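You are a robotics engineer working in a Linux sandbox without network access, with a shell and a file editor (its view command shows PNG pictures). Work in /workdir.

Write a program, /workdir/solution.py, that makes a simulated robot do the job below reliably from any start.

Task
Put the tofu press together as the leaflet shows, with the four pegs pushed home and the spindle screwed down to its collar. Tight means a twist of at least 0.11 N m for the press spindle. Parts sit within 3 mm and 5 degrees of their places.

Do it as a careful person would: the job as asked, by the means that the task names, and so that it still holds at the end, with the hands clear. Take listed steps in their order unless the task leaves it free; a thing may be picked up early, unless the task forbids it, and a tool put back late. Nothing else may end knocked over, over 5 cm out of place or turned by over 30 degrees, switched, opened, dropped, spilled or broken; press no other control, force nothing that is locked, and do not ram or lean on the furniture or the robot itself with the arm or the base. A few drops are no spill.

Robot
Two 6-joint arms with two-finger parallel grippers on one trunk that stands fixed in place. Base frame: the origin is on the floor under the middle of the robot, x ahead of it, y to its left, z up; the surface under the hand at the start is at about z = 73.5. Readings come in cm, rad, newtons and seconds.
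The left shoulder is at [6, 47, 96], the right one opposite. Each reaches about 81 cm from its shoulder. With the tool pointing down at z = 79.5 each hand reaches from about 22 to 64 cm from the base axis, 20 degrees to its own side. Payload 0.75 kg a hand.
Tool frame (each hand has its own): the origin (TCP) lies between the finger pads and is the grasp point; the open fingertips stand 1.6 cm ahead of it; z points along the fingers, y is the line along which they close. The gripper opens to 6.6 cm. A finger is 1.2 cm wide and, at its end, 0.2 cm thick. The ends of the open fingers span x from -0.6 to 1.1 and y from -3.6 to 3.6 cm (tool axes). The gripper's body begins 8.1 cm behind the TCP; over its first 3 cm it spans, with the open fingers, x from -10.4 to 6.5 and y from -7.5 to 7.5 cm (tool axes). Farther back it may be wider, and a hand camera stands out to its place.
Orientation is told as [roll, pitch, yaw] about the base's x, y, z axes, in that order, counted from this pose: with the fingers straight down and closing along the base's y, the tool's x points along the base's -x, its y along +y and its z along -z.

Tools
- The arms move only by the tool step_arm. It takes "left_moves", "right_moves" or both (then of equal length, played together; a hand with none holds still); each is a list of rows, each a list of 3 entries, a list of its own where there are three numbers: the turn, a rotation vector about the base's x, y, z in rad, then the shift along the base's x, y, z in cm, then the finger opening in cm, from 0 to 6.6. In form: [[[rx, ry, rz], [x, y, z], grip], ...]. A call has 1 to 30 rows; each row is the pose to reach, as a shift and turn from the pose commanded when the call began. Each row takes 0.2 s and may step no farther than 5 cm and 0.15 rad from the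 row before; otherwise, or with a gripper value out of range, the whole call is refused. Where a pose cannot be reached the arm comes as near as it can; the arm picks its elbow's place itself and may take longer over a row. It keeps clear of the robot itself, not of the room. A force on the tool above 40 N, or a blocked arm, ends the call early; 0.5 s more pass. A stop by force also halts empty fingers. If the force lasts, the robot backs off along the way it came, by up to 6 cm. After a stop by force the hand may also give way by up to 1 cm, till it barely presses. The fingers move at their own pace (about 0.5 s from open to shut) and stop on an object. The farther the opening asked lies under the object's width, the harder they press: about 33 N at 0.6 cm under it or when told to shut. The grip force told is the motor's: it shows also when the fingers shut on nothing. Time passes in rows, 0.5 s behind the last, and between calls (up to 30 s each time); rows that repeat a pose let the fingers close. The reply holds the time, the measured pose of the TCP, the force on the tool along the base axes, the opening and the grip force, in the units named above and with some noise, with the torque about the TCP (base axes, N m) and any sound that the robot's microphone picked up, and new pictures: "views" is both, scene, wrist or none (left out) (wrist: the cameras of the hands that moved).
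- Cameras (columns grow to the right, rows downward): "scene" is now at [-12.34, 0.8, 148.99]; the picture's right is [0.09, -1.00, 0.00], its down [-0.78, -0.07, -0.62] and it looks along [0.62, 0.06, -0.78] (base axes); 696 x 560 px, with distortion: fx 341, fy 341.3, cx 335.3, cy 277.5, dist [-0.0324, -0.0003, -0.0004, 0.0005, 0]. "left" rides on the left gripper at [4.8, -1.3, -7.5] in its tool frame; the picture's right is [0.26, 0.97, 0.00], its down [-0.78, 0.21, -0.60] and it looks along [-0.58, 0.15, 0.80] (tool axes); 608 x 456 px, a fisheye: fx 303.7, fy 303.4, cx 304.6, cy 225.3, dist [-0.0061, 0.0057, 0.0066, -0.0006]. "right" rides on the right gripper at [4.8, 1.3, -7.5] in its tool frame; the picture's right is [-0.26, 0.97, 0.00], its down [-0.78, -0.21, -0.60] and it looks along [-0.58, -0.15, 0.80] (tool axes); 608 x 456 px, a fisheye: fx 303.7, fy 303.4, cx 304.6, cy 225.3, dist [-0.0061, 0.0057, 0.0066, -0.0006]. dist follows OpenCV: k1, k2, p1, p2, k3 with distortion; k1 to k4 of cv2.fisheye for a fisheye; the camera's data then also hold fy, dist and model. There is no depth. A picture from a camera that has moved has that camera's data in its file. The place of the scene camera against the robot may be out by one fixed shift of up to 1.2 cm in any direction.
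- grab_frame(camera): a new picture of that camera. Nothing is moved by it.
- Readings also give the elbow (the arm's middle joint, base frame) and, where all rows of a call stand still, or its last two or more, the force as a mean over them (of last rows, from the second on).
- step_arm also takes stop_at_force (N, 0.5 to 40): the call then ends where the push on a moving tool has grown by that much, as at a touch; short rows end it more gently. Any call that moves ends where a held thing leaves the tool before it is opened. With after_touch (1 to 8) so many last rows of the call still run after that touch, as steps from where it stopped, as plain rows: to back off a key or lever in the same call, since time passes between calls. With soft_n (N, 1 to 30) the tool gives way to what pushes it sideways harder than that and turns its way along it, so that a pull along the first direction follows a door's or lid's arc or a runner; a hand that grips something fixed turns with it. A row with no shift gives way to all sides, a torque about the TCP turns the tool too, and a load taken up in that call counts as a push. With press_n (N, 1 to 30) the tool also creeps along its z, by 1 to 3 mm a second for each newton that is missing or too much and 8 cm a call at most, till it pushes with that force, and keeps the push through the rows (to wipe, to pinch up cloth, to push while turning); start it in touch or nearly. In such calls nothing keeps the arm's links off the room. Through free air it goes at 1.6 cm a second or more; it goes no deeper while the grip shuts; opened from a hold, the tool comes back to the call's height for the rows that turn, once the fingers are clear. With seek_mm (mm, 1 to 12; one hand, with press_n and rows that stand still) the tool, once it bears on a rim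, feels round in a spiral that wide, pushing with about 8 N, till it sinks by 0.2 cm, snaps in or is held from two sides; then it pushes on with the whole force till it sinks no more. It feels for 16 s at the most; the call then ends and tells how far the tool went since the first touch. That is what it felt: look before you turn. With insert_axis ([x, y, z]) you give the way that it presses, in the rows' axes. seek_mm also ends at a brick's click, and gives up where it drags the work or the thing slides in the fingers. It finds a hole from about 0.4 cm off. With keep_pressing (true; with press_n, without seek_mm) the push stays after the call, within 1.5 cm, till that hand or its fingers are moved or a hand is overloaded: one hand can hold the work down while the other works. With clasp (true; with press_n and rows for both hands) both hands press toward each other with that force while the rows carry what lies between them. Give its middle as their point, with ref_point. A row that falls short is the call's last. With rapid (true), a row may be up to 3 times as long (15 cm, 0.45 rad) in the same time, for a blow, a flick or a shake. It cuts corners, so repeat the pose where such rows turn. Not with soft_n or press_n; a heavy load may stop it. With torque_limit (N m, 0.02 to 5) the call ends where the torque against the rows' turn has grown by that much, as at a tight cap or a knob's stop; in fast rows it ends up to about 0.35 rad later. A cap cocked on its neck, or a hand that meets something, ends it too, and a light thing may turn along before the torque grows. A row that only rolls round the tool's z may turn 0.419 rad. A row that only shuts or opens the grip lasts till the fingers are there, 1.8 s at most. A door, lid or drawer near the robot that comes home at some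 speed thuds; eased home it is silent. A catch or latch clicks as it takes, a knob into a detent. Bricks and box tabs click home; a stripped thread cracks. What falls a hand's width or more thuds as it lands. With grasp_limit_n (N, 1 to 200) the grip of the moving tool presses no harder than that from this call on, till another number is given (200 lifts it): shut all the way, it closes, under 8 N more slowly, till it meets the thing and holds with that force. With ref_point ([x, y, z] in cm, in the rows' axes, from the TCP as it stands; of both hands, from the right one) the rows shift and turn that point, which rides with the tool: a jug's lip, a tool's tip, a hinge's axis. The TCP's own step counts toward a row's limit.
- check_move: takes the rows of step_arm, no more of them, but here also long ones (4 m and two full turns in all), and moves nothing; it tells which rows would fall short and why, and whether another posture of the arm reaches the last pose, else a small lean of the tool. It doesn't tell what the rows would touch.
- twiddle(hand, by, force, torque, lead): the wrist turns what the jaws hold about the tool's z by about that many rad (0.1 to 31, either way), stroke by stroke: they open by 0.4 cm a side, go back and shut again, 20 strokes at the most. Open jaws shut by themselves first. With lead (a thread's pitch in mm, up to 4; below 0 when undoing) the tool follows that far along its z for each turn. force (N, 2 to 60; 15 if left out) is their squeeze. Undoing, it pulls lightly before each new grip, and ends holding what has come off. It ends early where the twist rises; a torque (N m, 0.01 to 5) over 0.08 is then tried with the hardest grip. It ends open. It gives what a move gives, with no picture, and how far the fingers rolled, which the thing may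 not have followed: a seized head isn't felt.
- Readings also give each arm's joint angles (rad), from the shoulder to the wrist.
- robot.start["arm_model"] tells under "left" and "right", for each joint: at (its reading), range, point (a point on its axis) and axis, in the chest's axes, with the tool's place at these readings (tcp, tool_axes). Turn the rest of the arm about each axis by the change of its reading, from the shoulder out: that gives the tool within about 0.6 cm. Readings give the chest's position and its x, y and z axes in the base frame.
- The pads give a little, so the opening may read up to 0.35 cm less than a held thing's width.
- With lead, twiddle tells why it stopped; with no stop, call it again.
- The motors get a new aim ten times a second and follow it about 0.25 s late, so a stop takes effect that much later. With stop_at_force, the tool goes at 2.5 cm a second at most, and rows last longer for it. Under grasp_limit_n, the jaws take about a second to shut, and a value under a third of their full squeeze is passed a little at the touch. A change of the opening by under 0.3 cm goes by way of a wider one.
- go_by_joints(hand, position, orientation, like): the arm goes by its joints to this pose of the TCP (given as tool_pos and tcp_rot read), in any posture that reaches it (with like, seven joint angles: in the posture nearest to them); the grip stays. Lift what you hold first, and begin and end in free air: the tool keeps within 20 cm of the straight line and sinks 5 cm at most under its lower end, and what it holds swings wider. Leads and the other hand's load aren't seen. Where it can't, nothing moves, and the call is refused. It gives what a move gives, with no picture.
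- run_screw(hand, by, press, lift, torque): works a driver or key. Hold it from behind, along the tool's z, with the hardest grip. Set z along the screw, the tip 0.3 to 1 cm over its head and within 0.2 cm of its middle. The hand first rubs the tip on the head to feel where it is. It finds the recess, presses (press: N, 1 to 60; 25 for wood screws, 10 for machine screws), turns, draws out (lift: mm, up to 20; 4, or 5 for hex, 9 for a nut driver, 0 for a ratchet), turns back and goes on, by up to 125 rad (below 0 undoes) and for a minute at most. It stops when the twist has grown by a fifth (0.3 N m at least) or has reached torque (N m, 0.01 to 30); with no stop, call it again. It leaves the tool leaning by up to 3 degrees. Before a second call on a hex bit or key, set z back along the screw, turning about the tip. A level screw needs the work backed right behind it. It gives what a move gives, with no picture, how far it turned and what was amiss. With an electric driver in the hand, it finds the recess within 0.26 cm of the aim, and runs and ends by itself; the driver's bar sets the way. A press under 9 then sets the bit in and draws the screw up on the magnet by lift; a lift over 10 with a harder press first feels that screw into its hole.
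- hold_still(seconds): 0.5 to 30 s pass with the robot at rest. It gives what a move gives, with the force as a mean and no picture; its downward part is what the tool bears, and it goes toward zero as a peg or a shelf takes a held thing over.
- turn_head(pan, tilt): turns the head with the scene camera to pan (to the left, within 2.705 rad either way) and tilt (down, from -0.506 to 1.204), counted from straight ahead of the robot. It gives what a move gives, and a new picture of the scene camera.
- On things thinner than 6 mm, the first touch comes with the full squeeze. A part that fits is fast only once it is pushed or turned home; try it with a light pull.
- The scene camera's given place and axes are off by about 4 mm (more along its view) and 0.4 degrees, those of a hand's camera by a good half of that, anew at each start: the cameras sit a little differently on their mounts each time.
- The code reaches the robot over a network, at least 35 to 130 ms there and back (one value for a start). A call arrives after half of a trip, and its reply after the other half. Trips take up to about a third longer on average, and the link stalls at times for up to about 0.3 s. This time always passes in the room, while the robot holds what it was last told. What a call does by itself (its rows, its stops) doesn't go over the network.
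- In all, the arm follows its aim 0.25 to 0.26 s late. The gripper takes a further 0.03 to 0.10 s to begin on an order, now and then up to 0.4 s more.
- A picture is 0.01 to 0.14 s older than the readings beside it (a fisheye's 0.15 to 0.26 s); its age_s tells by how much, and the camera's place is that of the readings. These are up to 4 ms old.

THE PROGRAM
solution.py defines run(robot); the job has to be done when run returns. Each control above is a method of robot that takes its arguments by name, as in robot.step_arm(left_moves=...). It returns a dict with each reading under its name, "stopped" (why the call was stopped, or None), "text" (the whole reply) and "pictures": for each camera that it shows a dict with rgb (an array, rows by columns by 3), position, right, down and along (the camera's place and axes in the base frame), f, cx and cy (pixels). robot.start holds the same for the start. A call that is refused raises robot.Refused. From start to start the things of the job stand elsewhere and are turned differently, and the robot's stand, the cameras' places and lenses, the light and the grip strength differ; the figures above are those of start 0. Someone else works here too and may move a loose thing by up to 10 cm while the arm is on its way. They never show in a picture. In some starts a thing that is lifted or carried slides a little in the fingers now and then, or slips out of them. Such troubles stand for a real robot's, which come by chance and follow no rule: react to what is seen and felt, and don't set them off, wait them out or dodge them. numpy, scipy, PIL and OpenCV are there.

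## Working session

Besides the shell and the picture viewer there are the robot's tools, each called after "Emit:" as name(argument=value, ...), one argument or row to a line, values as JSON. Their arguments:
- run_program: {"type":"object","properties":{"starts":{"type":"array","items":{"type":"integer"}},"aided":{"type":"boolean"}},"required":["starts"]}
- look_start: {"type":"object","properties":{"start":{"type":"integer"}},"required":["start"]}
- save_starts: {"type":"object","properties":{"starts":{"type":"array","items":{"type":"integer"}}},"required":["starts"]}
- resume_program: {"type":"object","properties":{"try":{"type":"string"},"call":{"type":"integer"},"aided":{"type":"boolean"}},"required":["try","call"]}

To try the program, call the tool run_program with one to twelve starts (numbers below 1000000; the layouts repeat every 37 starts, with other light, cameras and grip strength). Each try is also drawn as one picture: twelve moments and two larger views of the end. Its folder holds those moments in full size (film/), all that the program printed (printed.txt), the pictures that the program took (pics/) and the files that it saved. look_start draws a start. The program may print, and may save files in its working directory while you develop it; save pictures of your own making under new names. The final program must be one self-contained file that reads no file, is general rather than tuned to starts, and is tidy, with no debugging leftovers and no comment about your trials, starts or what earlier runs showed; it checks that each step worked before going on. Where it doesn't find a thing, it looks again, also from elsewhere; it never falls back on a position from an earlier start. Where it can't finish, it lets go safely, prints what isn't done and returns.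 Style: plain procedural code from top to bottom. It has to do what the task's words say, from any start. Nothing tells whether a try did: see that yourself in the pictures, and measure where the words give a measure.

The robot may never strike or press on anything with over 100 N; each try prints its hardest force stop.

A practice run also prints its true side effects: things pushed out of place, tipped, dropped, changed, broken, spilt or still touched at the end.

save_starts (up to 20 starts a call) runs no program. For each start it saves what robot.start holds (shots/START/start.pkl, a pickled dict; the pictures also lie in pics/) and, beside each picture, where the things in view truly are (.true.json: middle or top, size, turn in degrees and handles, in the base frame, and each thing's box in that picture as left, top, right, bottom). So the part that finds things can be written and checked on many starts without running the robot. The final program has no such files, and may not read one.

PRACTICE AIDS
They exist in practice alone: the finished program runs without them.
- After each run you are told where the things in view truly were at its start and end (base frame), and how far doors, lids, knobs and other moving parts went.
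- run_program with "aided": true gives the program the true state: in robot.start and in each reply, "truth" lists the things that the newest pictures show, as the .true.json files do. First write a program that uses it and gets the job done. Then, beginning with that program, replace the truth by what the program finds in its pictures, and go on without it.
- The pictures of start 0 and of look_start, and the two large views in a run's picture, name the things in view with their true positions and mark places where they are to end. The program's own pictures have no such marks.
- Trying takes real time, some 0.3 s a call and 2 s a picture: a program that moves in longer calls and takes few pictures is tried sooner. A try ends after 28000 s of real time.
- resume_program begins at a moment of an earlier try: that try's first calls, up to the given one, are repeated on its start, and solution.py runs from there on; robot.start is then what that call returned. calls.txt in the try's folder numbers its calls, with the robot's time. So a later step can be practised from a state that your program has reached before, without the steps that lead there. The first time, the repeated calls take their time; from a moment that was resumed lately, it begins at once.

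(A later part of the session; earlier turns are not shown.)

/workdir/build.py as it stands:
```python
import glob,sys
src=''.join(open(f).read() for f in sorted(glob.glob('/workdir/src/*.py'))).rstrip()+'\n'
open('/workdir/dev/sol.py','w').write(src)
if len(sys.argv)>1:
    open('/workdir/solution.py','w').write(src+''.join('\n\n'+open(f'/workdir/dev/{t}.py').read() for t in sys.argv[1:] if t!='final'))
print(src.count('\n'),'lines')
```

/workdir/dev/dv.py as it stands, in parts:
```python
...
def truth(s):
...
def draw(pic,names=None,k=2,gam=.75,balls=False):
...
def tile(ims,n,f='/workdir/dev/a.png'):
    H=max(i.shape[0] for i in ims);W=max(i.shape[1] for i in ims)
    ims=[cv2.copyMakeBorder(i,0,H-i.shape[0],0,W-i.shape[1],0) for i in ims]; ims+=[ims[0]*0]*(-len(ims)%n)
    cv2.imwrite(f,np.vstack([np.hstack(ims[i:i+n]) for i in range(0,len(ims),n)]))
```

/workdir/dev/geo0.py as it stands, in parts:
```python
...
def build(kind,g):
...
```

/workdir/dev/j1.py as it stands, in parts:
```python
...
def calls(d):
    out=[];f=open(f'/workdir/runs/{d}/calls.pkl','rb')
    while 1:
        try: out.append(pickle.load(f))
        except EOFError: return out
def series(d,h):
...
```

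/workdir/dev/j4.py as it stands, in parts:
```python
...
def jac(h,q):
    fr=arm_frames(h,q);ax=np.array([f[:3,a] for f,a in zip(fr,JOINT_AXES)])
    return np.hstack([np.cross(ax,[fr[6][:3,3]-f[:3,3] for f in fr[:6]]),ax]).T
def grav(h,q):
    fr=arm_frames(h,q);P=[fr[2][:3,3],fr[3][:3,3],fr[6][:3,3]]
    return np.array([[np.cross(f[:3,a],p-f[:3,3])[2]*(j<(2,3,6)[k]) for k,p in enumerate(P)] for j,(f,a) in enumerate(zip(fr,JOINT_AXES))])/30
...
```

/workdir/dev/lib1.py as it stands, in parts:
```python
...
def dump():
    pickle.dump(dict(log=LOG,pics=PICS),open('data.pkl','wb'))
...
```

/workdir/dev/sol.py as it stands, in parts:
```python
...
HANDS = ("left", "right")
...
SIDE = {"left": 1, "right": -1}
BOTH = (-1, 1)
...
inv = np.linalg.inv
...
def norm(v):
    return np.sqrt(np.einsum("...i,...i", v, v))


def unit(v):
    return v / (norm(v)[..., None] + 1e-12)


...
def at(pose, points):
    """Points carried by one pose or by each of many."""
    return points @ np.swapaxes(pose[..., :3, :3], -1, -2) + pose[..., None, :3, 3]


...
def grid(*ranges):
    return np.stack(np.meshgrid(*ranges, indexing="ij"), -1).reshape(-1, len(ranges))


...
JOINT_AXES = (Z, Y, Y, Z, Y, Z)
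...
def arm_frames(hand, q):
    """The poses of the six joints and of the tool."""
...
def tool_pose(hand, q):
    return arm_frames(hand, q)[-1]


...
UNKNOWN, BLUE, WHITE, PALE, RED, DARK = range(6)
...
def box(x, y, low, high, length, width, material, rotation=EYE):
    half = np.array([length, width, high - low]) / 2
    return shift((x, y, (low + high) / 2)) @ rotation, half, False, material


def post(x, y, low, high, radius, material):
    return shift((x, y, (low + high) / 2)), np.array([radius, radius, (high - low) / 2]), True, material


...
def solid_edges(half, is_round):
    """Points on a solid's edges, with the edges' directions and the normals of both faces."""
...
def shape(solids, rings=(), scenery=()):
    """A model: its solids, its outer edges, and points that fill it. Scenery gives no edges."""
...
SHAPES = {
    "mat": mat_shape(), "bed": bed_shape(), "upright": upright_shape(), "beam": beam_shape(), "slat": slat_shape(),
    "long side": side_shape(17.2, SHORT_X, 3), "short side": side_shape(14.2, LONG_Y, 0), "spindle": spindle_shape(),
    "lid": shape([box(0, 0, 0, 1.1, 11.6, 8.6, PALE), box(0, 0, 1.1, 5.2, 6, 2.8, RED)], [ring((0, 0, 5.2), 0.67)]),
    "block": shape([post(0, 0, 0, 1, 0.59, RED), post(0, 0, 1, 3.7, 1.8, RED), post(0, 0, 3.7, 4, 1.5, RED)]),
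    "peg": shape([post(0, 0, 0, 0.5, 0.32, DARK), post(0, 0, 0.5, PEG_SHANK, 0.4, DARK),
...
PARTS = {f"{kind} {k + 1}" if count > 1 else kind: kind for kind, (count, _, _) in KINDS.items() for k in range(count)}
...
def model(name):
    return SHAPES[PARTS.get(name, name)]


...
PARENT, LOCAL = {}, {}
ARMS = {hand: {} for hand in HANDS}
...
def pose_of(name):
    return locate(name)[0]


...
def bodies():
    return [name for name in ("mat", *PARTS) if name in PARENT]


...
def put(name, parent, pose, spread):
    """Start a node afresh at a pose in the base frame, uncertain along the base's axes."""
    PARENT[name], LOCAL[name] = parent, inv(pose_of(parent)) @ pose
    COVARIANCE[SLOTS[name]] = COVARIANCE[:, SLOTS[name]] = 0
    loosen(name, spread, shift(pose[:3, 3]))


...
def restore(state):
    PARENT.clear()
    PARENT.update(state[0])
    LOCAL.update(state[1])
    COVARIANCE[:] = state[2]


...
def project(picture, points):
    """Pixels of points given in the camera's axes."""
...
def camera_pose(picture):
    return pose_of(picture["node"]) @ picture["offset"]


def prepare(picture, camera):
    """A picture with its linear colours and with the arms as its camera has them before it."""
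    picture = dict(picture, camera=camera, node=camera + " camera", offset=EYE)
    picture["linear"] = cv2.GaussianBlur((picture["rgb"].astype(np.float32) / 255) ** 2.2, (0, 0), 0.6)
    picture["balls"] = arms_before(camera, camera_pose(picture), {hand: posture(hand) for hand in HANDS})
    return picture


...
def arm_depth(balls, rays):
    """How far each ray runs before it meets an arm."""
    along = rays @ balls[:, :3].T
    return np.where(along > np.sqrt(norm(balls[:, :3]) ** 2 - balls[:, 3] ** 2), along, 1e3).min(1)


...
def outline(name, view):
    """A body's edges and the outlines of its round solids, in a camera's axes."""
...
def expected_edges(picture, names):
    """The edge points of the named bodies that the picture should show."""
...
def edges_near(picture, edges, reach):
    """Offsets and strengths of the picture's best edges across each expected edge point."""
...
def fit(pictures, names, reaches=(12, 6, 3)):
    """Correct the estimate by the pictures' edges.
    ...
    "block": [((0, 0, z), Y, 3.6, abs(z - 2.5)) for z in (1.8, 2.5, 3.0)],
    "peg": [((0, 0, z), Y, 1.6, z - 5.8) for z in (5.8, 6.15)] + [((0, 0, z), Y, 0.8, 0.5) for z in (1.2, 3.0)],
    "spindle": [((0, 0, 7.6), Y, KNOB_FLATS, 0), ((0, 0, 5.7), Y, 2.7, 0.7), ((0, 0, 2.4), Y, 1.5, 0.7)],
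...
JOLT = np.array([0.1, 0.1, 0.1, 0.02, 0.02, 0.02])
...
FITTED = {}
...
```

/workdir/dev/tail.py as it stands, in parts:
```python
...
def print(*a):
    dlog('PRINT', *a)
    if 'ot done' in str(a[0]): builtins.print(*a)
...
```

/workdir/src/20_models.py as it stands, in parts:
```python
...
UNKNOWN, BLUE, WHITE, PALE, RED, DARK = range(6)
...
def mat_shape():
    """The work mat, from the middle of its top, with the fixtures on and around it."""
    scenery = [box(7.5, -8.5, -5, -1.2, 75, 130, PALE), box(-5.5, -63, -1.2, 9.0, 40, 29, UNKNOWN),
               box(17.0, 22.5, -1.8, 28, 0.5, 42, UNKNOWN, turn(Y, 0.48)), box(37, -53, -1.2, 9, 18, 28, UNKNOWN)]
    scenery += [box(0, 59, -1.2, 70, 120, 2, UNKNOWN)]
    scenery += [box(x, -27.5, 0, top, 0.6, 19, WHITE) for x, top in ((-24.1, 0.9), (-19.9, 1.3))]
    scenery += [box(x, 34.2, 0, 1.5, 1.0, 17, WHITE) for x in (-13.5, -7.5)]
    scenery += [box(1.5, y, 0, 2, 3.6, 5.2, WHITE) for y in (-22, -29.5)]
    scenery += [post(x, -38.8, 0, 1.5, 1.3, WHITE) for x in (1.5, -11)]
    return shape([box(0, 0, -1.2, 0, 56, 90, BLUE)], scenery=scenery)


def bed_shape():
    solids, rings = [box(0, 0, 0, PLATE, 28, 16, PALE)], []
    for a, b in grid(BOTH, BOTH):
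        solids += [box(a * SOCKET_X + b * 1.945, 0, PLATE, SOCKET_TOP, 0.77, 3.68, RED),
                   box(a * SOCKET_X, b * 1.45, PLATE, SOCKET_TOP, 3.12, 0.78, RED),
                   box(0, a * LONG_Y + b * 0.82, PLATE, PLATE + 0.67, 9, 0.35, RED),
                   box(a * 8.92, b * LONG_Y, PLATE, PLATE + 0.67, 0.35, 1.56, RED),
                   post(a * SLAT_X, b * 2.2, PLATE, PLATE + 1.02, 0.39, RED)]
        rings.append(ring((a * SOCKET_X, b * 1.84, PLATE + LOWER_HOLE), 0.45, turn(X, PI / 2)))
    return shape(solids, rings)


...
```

```bash
cd /workdir/dev && cat > j5.py <<'E'
from j4 import *
for d in ['007_start0','007_start7']:
  for h in ['left']:
    for r in series(d,h):
        if r['who']=='follow' and len(r['cs'])>6:
            A,B=tool_pose(h,r['cs'][-1]),tool_pose(h,r['q'])
            print(r['n'],len(r['cs']),'q',(r['q']*10),'e',(r['cs'][-1]-r['q'])*1e3,'rot',Rotation.from_matrix(B[:3,:3]@A[:3,:3].T).as_rotvec()*1e3,''.join('+' if x>0 else '-' for x in r['cs'][-1]-r['cs'][-3]), '%.0f'%(1e3*norm(r['cs'][-1]-r['cs'][-2])))
E
python j5.py | cut -c1-170 | head -60
```

```text
1 12 q [  -2.5   -5.0   16.7   -0.1   17.2    0.1] e [   1.2  -22.0   30.3    9.6  -16.5   -0.1] rot [  -6.6   10.0   -5.1] +-++++ 0
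4 10 q [  -1.6    3.3   12.6   -5.1   16.4    4.1] e [   1.6   -5.8   -8.3    0.9   -7.0    5.5] rot [   3.3   22.7   -0.2] ++---+ 0
10 10 q [  -2.3   -5.2   17.1   -0.7   17.0    0.0] e [  -8.9   -7.7    4.8    8.0   -2.5   -7.4] rot [  -4.2    5.9   -1.3] --+++- 0
14 22 q [  -8.9   -0.3   18.6    5.1   12.9   12.5] e [  -8.5   -3.0   15.9   18.6  -20.0  -10.5] rot [  -1.9   17.4   13.6] -+++-+ 0
23 14 q [ -10.8    6.0    9.9    5.3   13.2   25.0] e [  -7.5  -15.0    4.8    8.2  -26.2   -1.8] rot [  26.4   22.4   19.3] -+-+++ 0
41 24 q [ -12.5    4.1   12.7    5.6    9.7   -2.0] e [  -8.6  -25.4   -1.3   16.0   -2.8  -18.3] rot [  33.4   17.9   -2.0] --++-- 0
56 16 q [  -9.4    4.7   19.4   16.6    9.8  -23.7] e [   4.2  -19.5   -9.8   -5.3    4.2    2.4] rot [  22.0   16.7  -10.0] +-+++- 0
117 20 q [ -12.8    6.6   16.1   14.3    9.7   -1.7] e [  -7.6    6.6  -21.2   19.4   10.3  -13.1] rot [  18.4   22.8    6.4] -+---+ 0
185 25 q [  -2.1   -5.2   16.9   -0.7   17.2    0.1] e [ -13.9  -14.8   17.5   12.5  -10.1  -10.3] rot [  -7.0    8.5   -1.5] +-+-++ 0
187 21 q [  -8.8    1.5   18.6   -8.0    5.1   12.9] e [ -11.6   -0.9   -1.5   12.9  -16.5   -9.3] rot [   1.5   15.0    0.2] -++--+ 0
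205 20 q [ -10.3    5.2   20.0   11.0    6.6   10.2] e [ -11.2    5.8   -6.6   28.0   -3.6  -28.5] rot [  12.0   15.1   13.0] -+-+-- 0
269 21 q [  -9.6    7.4   13.0    1.2    5.3   -0.6] e [  -5.8    5.8  -41.1   39.8   12.4  -43.1] rot [  14.0   25.6  -14.1] ++---- 0
372 22 q [  -1.9   -5.2   16.9   -0.6   17.1    0.0] e [ -35.0  -11.9    8.6   26.4   -4.3  -27.4] rot [ -15.2    9.7   -2.0] +-+-++ 0
374 30 q [  -5.8    6.1   18.5  -17.9   16.4  -20.5] e [ -14.2   10.1   -2.3  -33.1   14.2   11.9] rot [  28.7  -10.5   -5.5] -++--- 102
375 7 q [  -6.4    8.0   18.8  -21.0   16.3  -24.0] e [ -17.2   10.6   -2.7  -33.4   13.0   15.4] rot [  21.4   -1.3  -12.3] -++--- 0
406 30 q [ -10.4    4.7   16.2    3.9    8.8  -17.8] e [  -7.6   11.9  -26.5   -2.0   14.8   18.8] rot [  -6.4    1.9   19.3] -+++-+ 87
407 18 q [ -13.3    5.0   16.5   16.1    6.3  -12.0] e [ -16.6    9.6  -24.2   -8.1   31.7   11.9] rot [   4.2   19.9   -9.5] -+++-+ 0
424 22 q [  -8.0    7.6   12.6  -15.3    8.4    5.1] e [   0.3   -0.7  -37.8   19.9    0.2  -13.9] rot [  13.3   26.7    3.9] ++--++ 0
455 26 q [  -7.8    6.1   20.6  -25.4   11.9   -9.6] e [   0.1   13.4  -17.2   -4.5   23.2   -1.3] rot [  26.3    5.4    1.8] +++-+- 0
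475 12 q [  -6.6    3.3   21.3  -20.5    7.6   -4.3] e [   2.9   -9.3  -29.5   16.8   18.1   -2.6] rot [  30.2   34.0   19.4] +--+-+ 0
490 30 q [  -5.7    2.9   15.9   -9.1   10.1    6.6] e [  -6.8   -4.3  -24.6   19.4   -7.4   -5.1] rot [   0.7   35.2    3.5] -+-+++ 90
491 30 q [  -7.1    5.5   10.2    2.5   13.3   22.5] e [  -4.1  -10.0    8.9   -7.4  -31.7   -5.4] rot [  28.2   19.4    6.8] -++--- 67
492 9 q [  -8.0    8.2   11.3    1.0   11.3   21.5] e [ -10.5  -11.5   14.8    0.5  -34.9   -8.6] rot [  24.2   21.4    5.3] -+++-- 0
1 10 q [  -2.6   -5.1   16.9   -0.1   17.1   -0.1] e [  11.0   -9.0   13.0    4.7  -12.1   11.4] rot [  -5.0    9.6   -1.8] +-+-++ 0
4 10 q [  -5.6   -0.7   17.3   -2.4   12.3    0.6] e [  -6.9   -2.8    2.9    5.7   -8.9   -3.1] rot [  -0.1    9.4    2.4] -++--+ 0
10 10 q [  -2.5   -5.0   17.0    0.3   17.5   -0.1] e [  -0.1  -10.0  -11.4    6.8   -3.5   -7.0] rot [   1.3   25.5   -9.2] +--++- 0
14 13 q [  -2.4    6.3    7.9   -3.1   19.6  -11.5] e [   0.5   -1.1  -18.7   -6.0    2.7   -6.0] rot [   8.0   14.0   -4.4] ++--+- 0
23 11 q [  -3.0    5.0   13.1   -8.1   13.3   -5.3] e [  -4.9  -27.2   -2.2   -7.9    3.2   11.1] rot [  17.3   31.3   13.3] --+--+ 0
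42 22 q [  -3.8   10.6    6.0   -5.9   18.0   14.9] e [  -4.2  -27.5   28.2    5.5  -29.6   19.9] rot [  11.8   32.8    4.1] -+-+-+ 0
110 18 q [  -2.4   -5.3   17.2    0.0   17.4    0.1] e [   0.3  -11.7    9.5   11.6   -7.2   -8.2] rot [  -6.5   11.3  -12.6] +-++-- 0
114 17 q [  -6.8    4.8   10.4    3.5   18.7   11.9] e [  -6.7   -7.0   -6.9    9.3   -8.0    2.3] rot [   6.1   21.7   10.9] -+-+++ 0
123 17 q [  -7.9    3.0   14.1    2.0    9.7   24.8] e [  -3.0  -32.9   11.7   -4.0  -24.1    6.4] rot [  32.2   29.7   12.7] --+--+ 0
139 12 q [  -8.0    2.3   17.9   -1.9    4.2   18.4] e [  -3.5  -27.5   10.8  -18.3  -28.1    7.1] rot [  38.9   24.2   -4.1] --+--- 0
205 8 q [ -10.4    5.7   12.3    0.3    8.5   20.0] e [  -3.4  -14.8   -7.9   -6.7  -14.4    8.3] rot [  33.3   16.3    9.7] -+-+++ 0
221 14 q [  -9.6    5.2   19.0    8.3    6.2   15.3] e [   5.7  -34.8   13.6   21.5  -17.3  -27.9] rot [  38.0   23.7   -5.2] +-+++- 0
330 30 q [ -12.9    4.4   16.3    8.9    5.4  -19.9] e [ -10.4  -27.5  -48.3  -52.0   37.9   48.2] rot [  31.8    4.2   -5.3] ---+-- 40
345 7 q [ -10.4    9.0   11.9    1.1    4.9  -11.7] e [   0.8   -2.8  -50.4    2.3   41.0   -3.4] rot [   9.7    8.4   -6.6] ++---+ 0
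397 22 q [  -2.1   -5.3   17.1    0.0   17.7    0.2] e [ -28.2   -4.2  -16.9   23.8   15.8  -24.0] rot [ -15.5    9.3   -4.9] +-+-++ 0
399 25 q [ -15.3    8.1   13.6   12.8   16.4  -18.4] e [  -2.2    4.4  -54.0    0.2   27.1   23.4] rot [  19.1   10.0  -14.8] -+--+- 0
414 8 q [ -10.5    8.2   15.4   15.4    9.2  -21.8] e [  -1.3   -8.8  -23.0  -29.3   16.5   29.0] rot [   5.8    5.9  -18.2] ++++-- 0
478 25 q [  -2.1   -5.3   17.1   -0.4   17.6    0.6] e [ -27.8   -0.7  -19.0   23.4   14.3  -22.5] rot [ -15.6    8.4   -3.0] +-+-++ 0
480 23 q [  -5.7    6.3   12.6   -6.5   10.6  -18.8] e [   0.3    2.4  -43.0  -14.9   29.4   -7.8] rot [  25.3   -0.5    6.2] -+---- 0
```

```bash
cd /workdir/dev && cat > j6.py <<'E'
from j4 import *
def data(d,h,minrows=5,maxrows=99):
    stops=[c['n'] for c in calls(d) if c['r'].get('stopped') or 'out of reach' in c['r'].get('text','')]
    A=[];b=[];J=[];N=[]
    for r in series(d,h):
        seg=len({s//60 for s in stops if s<=r['n']})
        if r['who']!='follow' or not minrows<=len(r['cs'])<=maxrows or r['stop'] or norm(r['cs'][-1]-r['cs'][-2])>1e-6: continue
        cs=np.vstack([r['c0'],r['cs']]);dl=cs[-1]-cs[-3];d2=cs[-3]-cs[-4]
        G=grav(h,r['q']);Ji=inv(jac(h,r['q']));fr=arm_frames(h,r['q'])
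        for j in range(6):
            if abs(dl[j])>.003 and dl[j]*d2[j]>0 and abs(r['q'][j]-r['q0'][j])>.02:
                a=np.zeros(20+6*4);s=np.sign(dl[j]);a[j]=s;gx=np.cross(fr[j][:3,JOINT_AXES[j]],fr[6][:3,0])[2]
                if j==1:a[6:9]=G[1];a[12]=s*(-G[1,1]-1.3)
                if j==2:a[9:11]=G[2,1:]
                if j==4:a[11]=G[4,2];a[14]=gx
                if j==3:a[13]=G[3,2];a[15]=gx
                if j==5:a[16]=gx
                a[20+6*seg:26+6*seg]=Ji[j]*[100,100,100,1,1,1]
                A.append(a);b.append(1e3*(cs[-1]-r['q'])[j]);J.append(j);N.append(r['n'])
    return np.array(A),np.array(b),np.array(J),np.array(N)
if __name__=='__main__':
  D=[(d,h,*data(d,h)) for d in ['007_start2','007_start0','007_start7','007_start10'] for h in HANDS]
  A=np.vstack([np.hstack([x[2][:,:20]]+[x[2][:,20:]*(k==i) for k in range(8)]) for i,x in enumerate(D)]);b=np.concatenate([x[3] for x in D]);J=np.concatenate([x[4] for x in D]);I=np.concatenate([x[4]*0+i for i,x in enumerate(D)]);w=np.ones(len(b))
  for _ in range(8):
    x=np.linalg.solve((A.T*w)@A+np.eye(A.shape[1])*.02,(A.T*w)@b);res=b-A@x;w=1/(1+(res/8)**2)
  print('band',x[:6],'g2',x[6:9],'g3',x[9:11],'g5',x[[11,14]],'g4',x[[13,15]],'g6',x[16:17],'bl',x[12:13])
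  for i,d in enumerate(D):
    print(d[0][4:],d[1][0],'off',x[20+24*i:26+24*i],'res',np.array([1.48*np.median(abs(res[(J==j)&(I==i)])) for j in range(6)]),'dband',np.array([np.median((res*A[:,j])[(J==j)&(I==i)]) for j in range(6)]))
E
python j6.py
```

```text
band [   3.6   11.2    8.7    2.7    0.6    4.4] g2 [  13.0    5.7    1.3] g3 [  11.4    3.0] g5 [  18.7    9.3] g4 [   9.9    4.5] g6 [   1.6] bl [   9.2]
start2 l off [  -1.5   -0.4   -3.3   -4.5   -2.2   -0.4] res [   3.7    3.1    5.5    9.2    6.9    4.3] dband [  -2.1   -0.9   -0.7   -0.5   -2.3    1.1]
start2 r off [   0.2   -0.3   -4.4   -4.6    0.9    2.2] res [   3.0    4.4    6.8    7.0    6.9    5.3] dband [   0.6   -0.0    0.1    3.6    1.6   -2.0]
start0 l off [  -0.4   -0.0   -1.9    0.2   -5.3    3.3] res [   3.8    5.7    4.1    7.0   18.3   10.0] dband [   1.6   -1.4    0.1   -2.7    0.9   -2.5]
start0 r off [  -0.2    1.2   -4.1   -3.9   -3.4    3.5] res [   1.8    4.8    5.3    3.8   10.9    8.0] dband [   0.1    0.8   -0.7   -0.8    0.5    2.0]
start7 l off [  -0.2    0.5   -2.8    0.4   -2.3   -2.9] res [   3.4    4.4    4.6    7.5    5.3    5.0] dband [   0.6    1.5    1.8    2.2   -0.2    1.5]
start7 r off [  -0.8   -0.1   -2.5    0.7   -5.5    3.9] res [   6.6    4.2    3.3   10.5    8.2   12.3] dband [   0.3    0.1    0.2    0.3   -1.5   -0.8]
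start10 l off [   0.5    0.9   -1.9   -1.1   -5.7   -0.8] res [   3.3    5.1    8.7    2.8    3.7    5.1] dband [  -0.5    1.3    0.4   -1.6    0.9    1.9]
start10 r off [  -0.7    0.4   -5.3   -5.1    0.9   -1.0] res [   5.0    5.1    7.8    5.2   13.6   10.1] dband [  -2.5   -0.6    0.3   -0.8   -1.8    0.8]
```

```bash
cd /workdir && for s in 0 7 10; do echo == $s; grep -v "stops so far" runs/007_start$s/log.txt | grep -B4 "PRINT.*peg" | cut -c1-170 | head -36; done
```

```text
== 0
 154  189.2 settle.glide r n1 e[-0.14 -0.15  0.12] F[-8.5, -6.6, 8.8] M[0.01, -0.01, -0.02] w3.74
 155  190.2 settle.glide r n1 e[-0.13 -0.13  0.12] F[-4.6, -5.1, 9.6] M[0.05, 0.14, 0.31] w3.72
 156  191.2 settle.glide r n1 e[-0.13 -0.12  0.11] F[-10.6, -9.3, 13.5] M[0.26, -0.28, 0.29] w3.71
 157  192.3 settle.glide r n1 e[-0.13 -0.11  0.11] F[-8.7, -7.3, 14.2] M[0.24, -0.02, 0.42] w3.69
 158  193.5 PRINT lower left peg: the right hand missed the peg
--
 169  206.8 settle.glide r n1 e[0.12 0.08 0.38] F[4.7, 1.0, 15.7] M[-0.17, 0.19, -0.16] w3.82
 170  207.8 settle.glide r n1 e[0.12 0.11 0.37] F[4.6, 2.0, 21.1] M[-0.56, 0.19, -0.16] w3.87
 171  208.9 settle.glide r n1 e[0.12 0.12 0.36] F[-9.5, -7.3, 24.8] M[-0.21, -0.24, -0.26] w3.89
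 172  209.7 TEXT stopped in row 1 (right hand): the force on the tool passed its limit at 40 N (the readings are from after the stop); the commanded pose is now the measu
 172  209.7 PRINT lower left peg: the right hand missed the peg
--
 249  314.0 settle.glide r n1 e[-0.18  0.06  0.28] F[-5.9, -2.2, 11.9] M[-0.36, 0.19, -0.01] w4.58
 250  315.0 settle.glide r n1 e[-0.17  0.1   0.27] F[-12.9, -8.7, 22.2] M[0.6, 0.19, 0.35] w4.5
 251  316.0 settle.glide r n1 e[-0.1   0.12  0.28] F[-17.3, -6.9, 28.8] M[0.38, 0.42, 0.19] w4.45
 252  317.1 TEXT stopped in row 2 (right hand): the force on the tool passed its limit at 41 N (the readings are from after the stop); the commanded pose is now the measu
 252  317.1 PRINT lower right peg: the right arm was stopped: stopped in row 2 (right hand): the force on the tool passed its limit at 41 N (the readings are from after t
== 7
 186  231.1 settle.glide r n1 e[0.05 0.1  0.43] F[-2.3, -2.6, 21.3] M[0.25, 0.14, -0.13] w3.81
 187  232.1 settle.glide r n1 e[0.08 0.12 0.41] F[-8.6, -6.4, 28.3] M[0.55, 0.03, -0.19] w3.81
 188  233.2 settle.glide r n1 e[0.08 0.11 0.4 ] F[-2.1, -1.0, 33.6] M[0.45, 0.17, -0.16] w3.81
 189  234.0 TEXT stopped in row 1 (right hand): the force on the tool passed its limit at 40 N (the readings are from after the stop); the commanded pose is now the measu
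 189  234.0 PRINT lower left peg: the right hand missed the peg
--
 312  354.6 settle.glide r n1 e[ 0.08 -0.17  0.43] F[-8.8, -9.6, 17.0] M[0.26, -0.24, 0.05] w3.71
 313  355.6 settle.glide r n1 e[ 0.09 -0.16  0.42] F[-10.2, -11.6, 25.1] M[0.31, -0.32, 0.09] w3.68
 314  356.6 settle.glide r n1 e[ 0.09 -0.16  0.42] F[-6.6, -11.7, 28.7] M[0.11, 0.01, 0.28] w3.68
 315  357.4 TEXT stopped in row 1 (right hand): the force on the tool passed its limit at 40 N (the readings are from after the stop); the commanded pose is now the measu
 315  357.4 PRINT lower right peg: the right hand missed the peg
== 10
 155  181.0 settle.glide r n1 e[0.11 0.01 0.42] F[-1.7, -5.2, 17.5] M[0.3, 0.12, 0.21] w3.77
 156  182.0 settle.glide r n1 e[0.08 0.03 0.37] F[0.3, -1.8, 24.1] M[-0.26, 0.23, 0.31] w3.77
 157  182.9 settle.glide r n1 e[0.08 0.04 0.37] F[-6.9, -10.0, 27.4] M[0.05, 0.0, 0.29] w3.77
 158  183.8 TEXT stopped in row 1 (right hand): the force on the tool passed its limit at 40 N (the readings are from after the stop); the commanded pose is now the measu
 158  183.8 PRINT lower left peg: the right hand missed the peg
--
 167  194.3 settle.glide r n1 e[0.07 0.05 0.38] F[-1.1, -2.4, 12.3] M[-0.09, -0.02, 0.18] w3.81
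 168  195.2 settle.glide r n1 e[0.07 0.06 0.37] F[4.6, 2.1, 15.1] M[-0.25, 0.07, 0.23] w3.81
 169  196.2 settle.glide r n1 e[0.07 0.05 0.36] F[-6.4, -7.7, 18.1] M[0.05, -0.22, 0.17] w3.81
 170  197.0 TEXT stopped in row 1 (right hand): the force on the tool passed its limit at 40 N (the readings are from after the stop); the commanded pose is now the measu
 170  197.0 PRINT lower left peg: the right hand missed the peg
--
 262  303.3 settle.glide r n1 e[ 0.03 -0.12  0.39] F[-4.7, -6.6, 17.8] M[0.03, 0.21, 0.14] w3.64
 263  304.3 settle.glide r n1 e[ 0.03 -0.07  0.39] F[-9.0, -11.1, 24.8] M[0.2, 0.15, 0.12] w3.6
 264  305.2 settle.glide r n1 e[ 0.02 -0.06  0.38] F[-13.6, -13.9, 29.3] M[0.46, -0.32, 0.08] w3.57
 265  306.2 TEXT stopped in row 1 (right hand): the force on the tool passed its limit at 40 N (the readings are from after the stop); the commanded pose is now the measu
 265  306.2 PRINT lower right peg: the right hand missed the peg
```

```bash
cd /workdir/dev && cat >> dv.py <<'E'
def load(d,n,refit=True):
    """a logged picture with the estimate of that moment"""
    r=pickle.load(open(f'/workdir/runs/{d}/p/{n:04d}.pkl','rb'));s=r['state']
    restore((s['parent'],s['local'],s['cov']));FITTED.clear();FITTED.update(s['fitted'])
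    for h in HANDS: ARMS[h].update(s['arms'][h])
    pic=prepare(dict(r['pic'],rgb=cv2.imdecode(r['pic']['rgb'],1)[:,:,::-1]),r['cam'])
    if refit: pic['q']=fit([pic],bodies())
    return pic
def pics(d): return sorted(int(f[:4]) for f in os.listdir(f'/workdir/runs/{d}/p'))
def wire(im,pic,name,k=2,first=1):
    b=model(name);V=inv(camera_pose(pic))@pose_of(name)
    for f,hf,rd in list(zip(b['frames'],b['half'],b['round']))[first:]:
        P=at(V@f,solid_edges(hf,rd)[0]);P=P[P[:,2]>1]
        for u in project(pic,P): cv2.circle(im,tuple(np.round(((u+.5)*k-.5)*16).astype(int).tolist()),8,(0,0,255),-1,cv2.LINE_AA,4)
    return im
def crop(im,pic,p,w,h,k=2):
    u=(project(pic,at(inv(camera_pose(pic)),np.array(p,float)[None]))[0]*k).astype(int);x,y=max(0,u[0]-w//2),max(0,u[1]-h//2);return im[y:y+h,x:x+w]
E
cat > v1.py <<'E'
from dv import *
ims=[]
for d,n in (('007_start2',201),('007_start2',208),('007_start2',290),('007_start2',294)):
    p=load(d,n);ims.append(crop(wire(draw(p),p,'mat'),p,at(pose_of('mat'),np.array([[-22,-24,1]]))[0],800,600))
tile(ims,2)
E
python v1.py
```

```text
(no output)
```

View /workdir/dev/a.png

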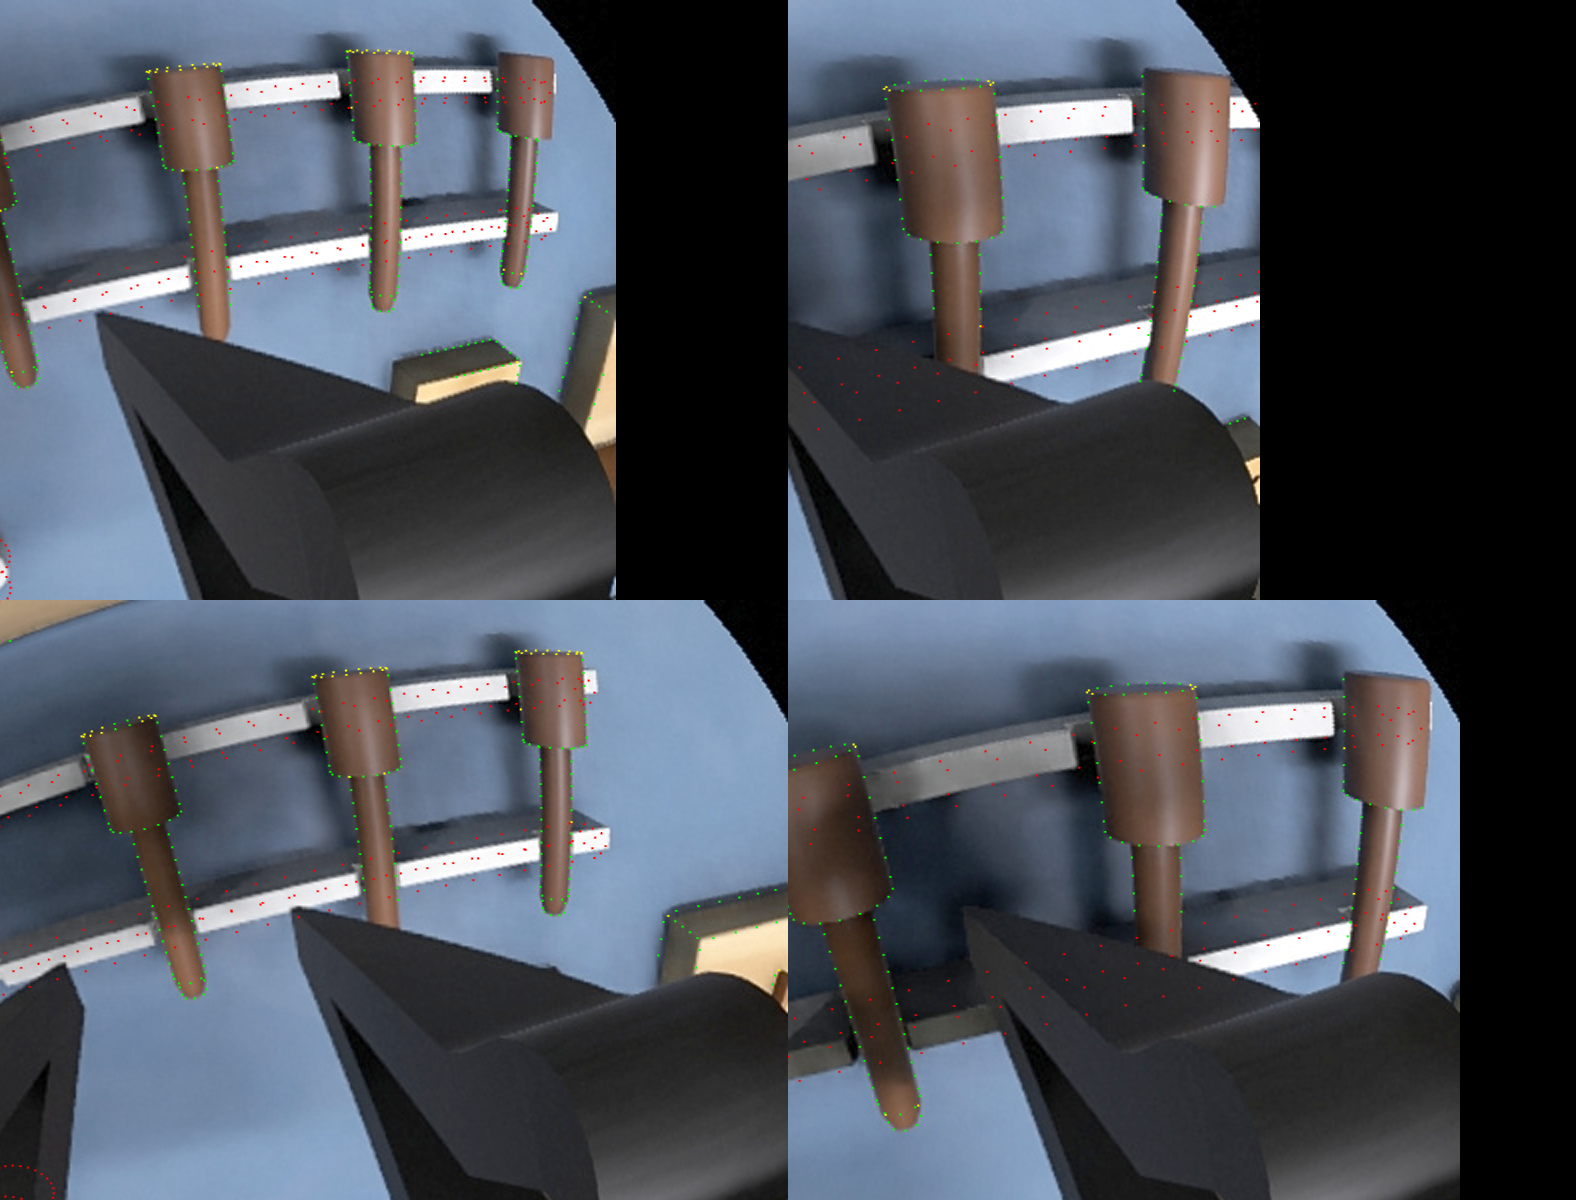

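```bash
cd /workdir/dev && cat > idx.py <<'E'
from dv import *
import glob
# index of all logged pictures with refitted states
F='/workdir/dev/index.pkl'
I=pickle.load(open(F,'rb')) if os.path.exists(F) else {}
def get(key):
    e=I[key];r=pickle.load(open(f'/workdir/runs/{key[0]}/p/{key[1]:04d}.pkl','rb'))
    use(key);return prepare(dict(r['pic'],rgb=cv2.imdecode(r['pic']['rgb'],1)[:,:,::-1]),r['cam'])
def use(key):
    e=I[key];PARENT.clear();PARENT.update(e['parent']);LOCAL.update(e['local'])
    for h in HANDS: ARMS[h].update(e['arms'][h])
def best(name,pt,count,apart=6):
    S=[]
    for key,e in I.items():
        if name not in e['parent']: continue
        use(key);V=inv(e['view'])@pose_of(name);p=at(V,np.array([pt],float))
        if (np.abs(unit(p)[0,:2])<(.7,.55)).all() and p[0,2]>0 and arm_depth(e['balls'],unit(p))[0]>norm(p)[0]: S.append((norm(p)[0],key,inv(V)[:3,3]))
    out=[]
    for d,key,c in sorted(S,key=lambda s:s[0]):
        if all(norm(c-o[1])>apart for o in out): out.append((key,c))
    return [o[0] for o in out[:count]]
if __name__=='__main__':
    for d in sys.argv[1:]:
      for d in glob.glob('/workdir/runs/'+d):
        d=os.path.basename(d)
        for n in pics(d):
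            if n>12 and (d,n) not in I:
                p=load(d,n);I[d,n]=dict(parent=dict(PARENT),local=dict(LOCAL),arms={h:dict(ARMS[h]) for h in HANDS},view=camera_pose(p),balls=p['balls'].astype(np.float32),q=p['q'])
    pickle.dump(I,open(F,'wb'));print(len(I))
E
time python idx.py '007_*' && cat > v2.py <<'E'
from idx import *
ims=[]
for pt in ((1.5,-25,1),(1.5,-38.8,1),(-11,-38.8,1),(-10.5,34,1)):
    for key in best('mat',pt,3,12):
        p=get(key);ims.append(crop(wire(draw(p,k=3),p,'mat',3),p,at(pose_of('mat'),np.array([pt]))[0],520,330,3));print(key)
tile(ims,3)
E
python v2.py
```

```text
559
('007_start10', 415)
('007_start2', 29)
('007_start10', 33)
('007_start2', 499)
('007_start10', 97)
('007_start0', 22)
('007_start0', 366)
('007_start0', 181)
('007_start2', 153)
('007_start7', 16)
('007_start0', 16)
('007_start0', 238)
real	0m43.944s
user	0m43.092s
sys	0m0.563s
```

View /workdir/dev/a.png

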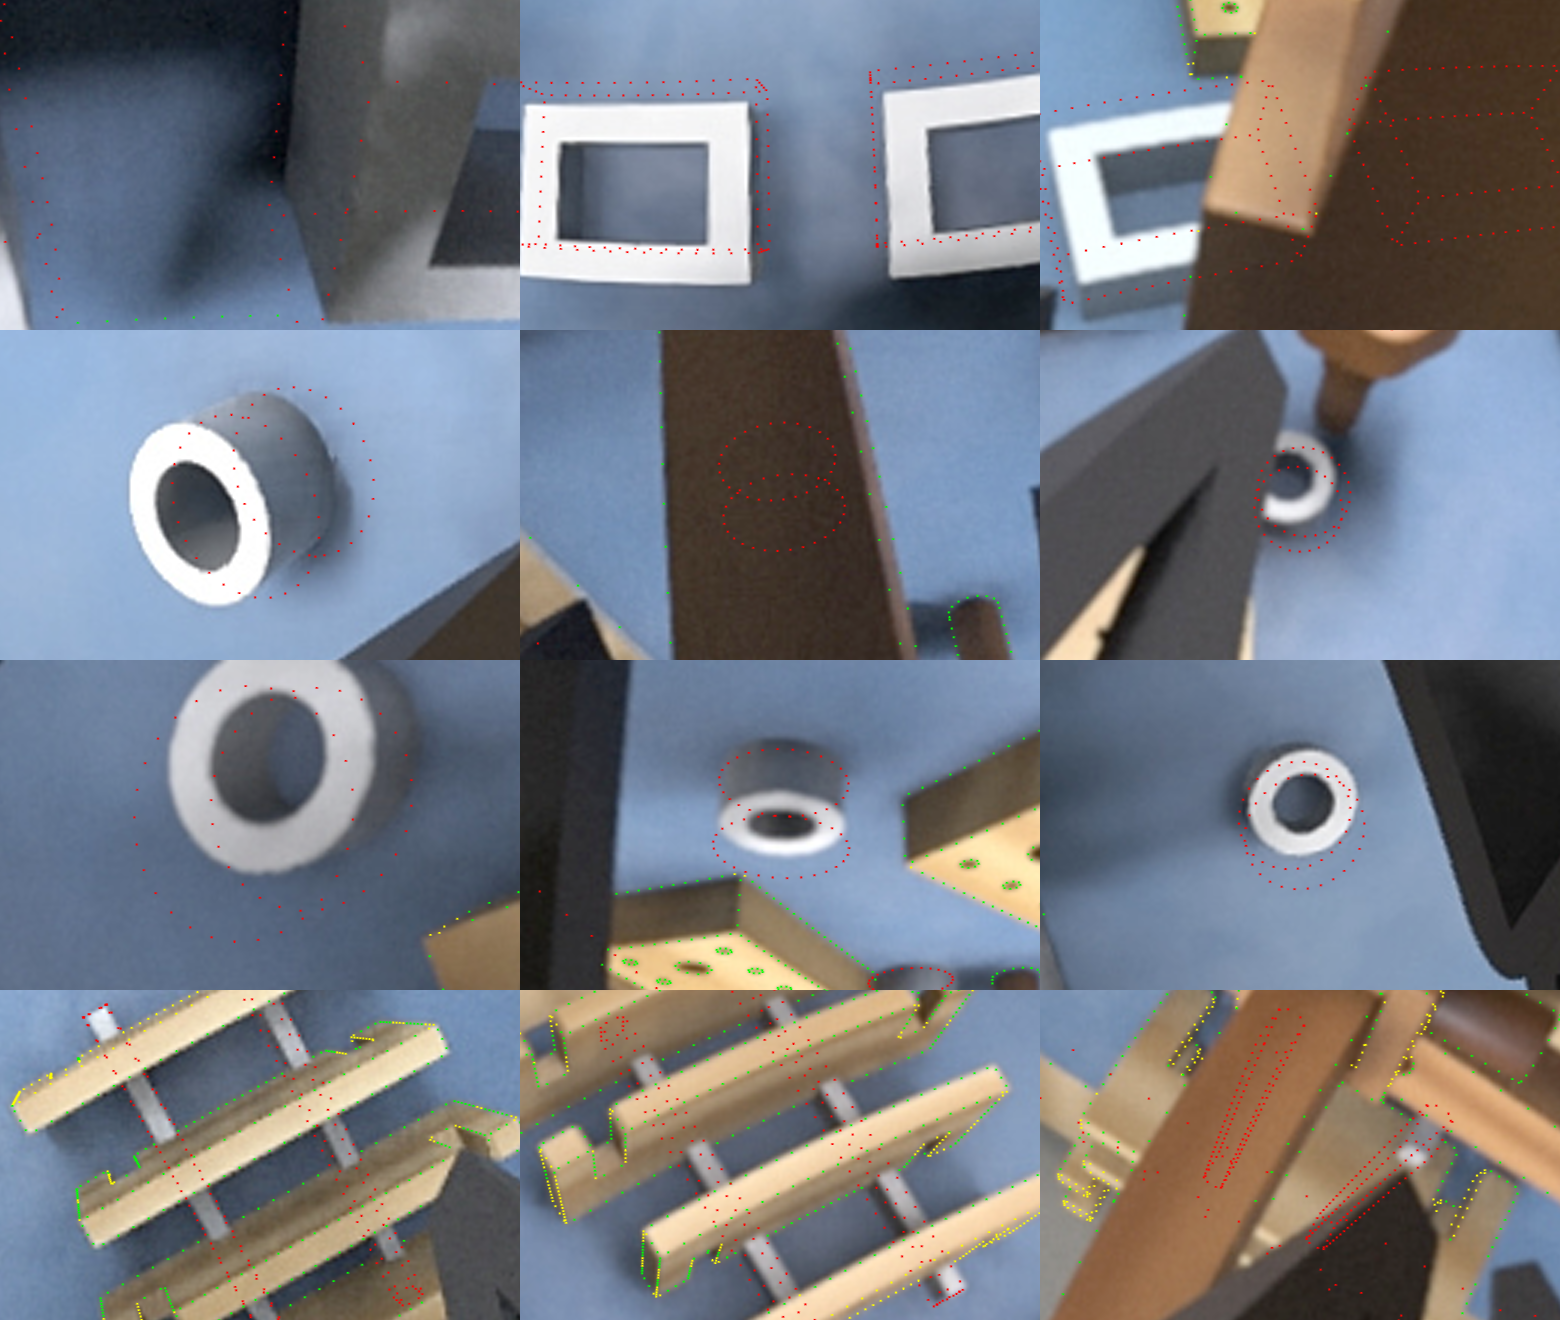

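```bash
cd /workdir/dev && cat > dims.py <<'E'
from idx import *
from scipy.optimize import minimize
def measure(name,build,x0,keys,sig=(8,4,2,1),step=.25):
    """fit parameters of extra solids (in body `name`'s axes) to the edges of logged pictures"""
    x=np.array(x0,float);P=[get(k) for k in keys];kind=PARTS.get(name,name);keep=SHAPES[kind]
    for s in sig:
      for it in range(3):
        sol_=build(x);SHAPES[kind]=shape(sol_);A=[];b=[];W=[]
        fr,hf=np.array([a[0] for a in sol_]),np.array([a[1] for a in sol_]);rd=np.array([a[2] for a in sol_])
        alt=[build(x+.01*e) for e in np.eye(len(x))]
        for key,p in zip(keys,P):
            use(key);e=expected_edges(p,[name])
            if len(e['owner'])<2: continue
            pts=outline(name,camera_pose(p))[0];px=project(p,pts);pts=pts[np.argmin(norm(e['pixels'][:,None]-px),1)]
            V=inv(camera_pose(p))@pose_of(name);loc=at(inv(V),pts);u=at(inv(fr),loc)/hf[:,None];a=np.abs(u);a[rd,:,0]=a[rd,:,1]=norm(u[rd,:,:2])
            k=np.argmin(np.abs(np.sort(a,-1)[...,1:]-1).sum(-1),0);u=u[k,np.arange(len(k))]
            Jc=[]
            for al in alt:
                f2,h2=np.array([a[0] for a in al])[k],np.array([a[1] for a in al])[k]
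                Jc.append(((project(p,at(V,np.einsum('nij,nj->ni',f2[:,:3,:3],u*h2)+f2[:,:3,3]))-e['pixels'])*e['normal']).sum(1)*100)
            off,st=edges_near(p,e,int(2.5*s)+1);pull=st**3*np.exp(-.5*(off/s)**2)
            A.append(np.array(Jc).T);b.append((pull*off).sum(1)/(pull.sum(1)+1e-9));W.append(pull.sum(1)/(pull.sum(1)+.1)*e['lone']*e['length'])
        A,b,W=np.vstack(A),np.concatenate(b),np.concatenate(W);H=(A.T*W)@A+np.eye(len(x))*20*s*s
        x+=np.linalg.solve(H,(A.T*W)@b)
    SHAPES[kind]=keep;print(x.round(2),'sd',(3*np.sqrt(np.diag(inv(H)))).round(2),'match %.2f'%W[W>0].mean());return x
if __name__=='__main__':
    measure('mat',lambda x:[box(x[0],y,0,x[3],x[4],x[5],WHITE) for y in x[1:3]],[2.1,-22,-29.5,2,3.8,4.8],best('mat',(1.5,-25,1),22,5))
    measure('mat',lambda x:[box(x[0],y,0,x[3],x[4],x[5],WHITE) for y in x[1:3]],[1.0,-22,-29.5,2,3.8,4.8],best('mat',(1.5,-25,1),22,5))
    for c in (1.5,-11): measure('mat',lambda x:[post(x[0],x[1],0,x[2],x[3],WHITE)],[c,-38.5,1.5,1.3],best('mat',(c,-38.8,1),22,5))
    measure('mat',lambda x:[box(a,x[2],0,x[3],x[4],x[5],WHITE) for a in x[:2]],[-13.5,-7.5,34.2,1.5,.8,17],best('mat',(-10,34,1),16,5))
    measure('mat',lambda x:[box(a,x[2],0,t,x[5],x[6],WHITE) for a,t in zip(x[:2],x[3:5])],[-24.4,-19.9,-27.5,1.4,1.7,.5,17.5],best('mat',(-22,-27,1),30,4))
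E
time python dims.py
```

```text
[  1.36 -22.07 -29.59   1.82   3.04   4.78] sd [0.02 0.02 0.02 0.02 0.03 0.02] match 0.43
[  0.99 -22.07 -29.59   1.8    3.78   4.78] sd [0.01 0.02 0.01 0.01 0.02 0.02] match 0.56
[  0.99 -38.84   1.7    1.05] sd [0.04 0.04 0.04 0.03] match 0.42
[-11.57 -38.6    1.33   0.68] sd [0.03 0.03 0.04 0.02] match 0.48
[-13.12  -7.13  34.94   1.94   0.    16.63] sd [0.06 0.13 0.47 0.23 0.1  0.63] match 0.37
[-24.68 -20.08 -27.46   1.35   1.82   0.12  16.5 ] sd [0.02 0.03 0.05 0.06 0.07 0.03 0.11] match 0.25
real	0m6.900s
user	0m6.673s
sys	0m0.212s
```

```bash
cd /workdir/dev && cat > d2.py <<'E'
from dims import *
for c in (1.0,-11.5): measure('mat',lambda x:[post(x[0],x[1],0,x[2],x[3],WHITE)],[c,-38.55,1.8 if c>0 else 1.3,1.3],best('mat',(c,-38.8,1),22,5),(3,2,1))
measure('mat',lambda x:[box(a,x[2],0,x[3],x[4],x[5],WHITE) for a in x[:2]],[-13.5,-7.5,34.25,1.8,.8,16.5],best('mat',(-10,34,1),16,5),(2,1,1))
measure('mat',lambda x:[box(a,x[2],0,t,x[5],x[6],WHITE) for a,t in zip(x[:2],x[3:5])],[-24.5,-20.1,-27.5,1.8,1.8,.5,17.5],best('mat',(-22,-27,1),30,4),(3,2,1))
E
time python d2.py
```

```text
[  0.96 -38.6    1.83   1.27] sd [0.03 0.03 0.03 0.02] match 0.50
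[-11.55 -38.61   1.32   1.15] sd [0.03 0.02 0.03 0.02] match 0.56
[-13.5   -7.47  34.05   1.83   0.75  16.6 ] sd [0.04 0.07 0.31 0.12 0.07 0.6 ] match 0.42
[-24.46 -20.35 -27.08   1.41   1.81   0.57  17.58] sd [0.01 0.01 0.03 0.02 0.02 0.01 0.06] match 0.50
real	0m3.696s
user	0m3.524s
sys	0m0.163s
```

```bash
cd /workdir && python - <<'E'
import re
f='src/20_models.py';s=open(f).read()
a=s.index('    scenery += [box(x, -27.5');b=s.index('def bed_shape')
s=s[:a]+'''    fixtures = [box(-24.47, -27.5, 0, 1.4, 0.6, 17.6, WHITE), box(-20.35, -27.5, 0, 1.8, 0.6, 16.8, WHITE)]
    fixtures += [box(x, 34.25, 0, 1.8, 0.8, 16.6, WHITE) for x in (-13.5, -7.5)]
    fixtures += [box(1, y, 0, 1.8, 3.78, 4.78, WHITE) for y in (-22, -29.5)]
    fixtures += [post(1, -38.5, 0, 1.8, 1.28, WHITE), post(-11.5, -38.5, 0, 1.3, 1.16, WHITE)]
    return shape([box(0, 0, -1.2, 0, 56, 90, BLUE)] + fixtures[4:], scenery=scenery + fixtures[:4])


'''+s[b:]
s=s.replace("for z in (1.2, 3.0)]","for z in (1.2, 3.4)]")
open(f,'w').write(s)
E
python build.py && cd dev && cat > top.py <<'E'
from dv import *
def top(k=3.1,label=''):
    im=np.full((int(62*k),int(100*k),3),255,np.uint8)
    for n in bodies():
        b=model(n)
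        for f,h in zip(b['frames'],b['half']):
            P=at(pose_of(n)@f,grid(BOTH,BOTH,BOTH)*h);u=np.c_[50-P[:,1],84-P[:,0]]*k
            c={'mat':(170,170,170),'slat':(0,0,255),'upright':(0,150,0),'block':(255,0,255),'lid':(255,120,0),'spindle':(0,180,255)}.get(PARTS.get(n,n),(0,0,0))
            cv2.polylines(im,[cv2.convexHull((u*16).astype(np.int32))],True,c,1,cv2.LINE_AA,4)
    for h in HANDS: cv2.circle(im,(int((50-47*SIDE[h])*k),int(78*k)),int(60*k),(200,230,200))
    cv2.putText(im,label,(12,18),0,.6,(0,0,0));return im
if __name__=='__main__':
    ims=[]
    for s in range(37):
        PARENT.clear()
        for n,T in truth(s).items(): put(n,None,T,JOLT)
        ims.append(top(label=str(s)))
    tile(ims,5)
E
python top.py
```

```text
1605 lines
```

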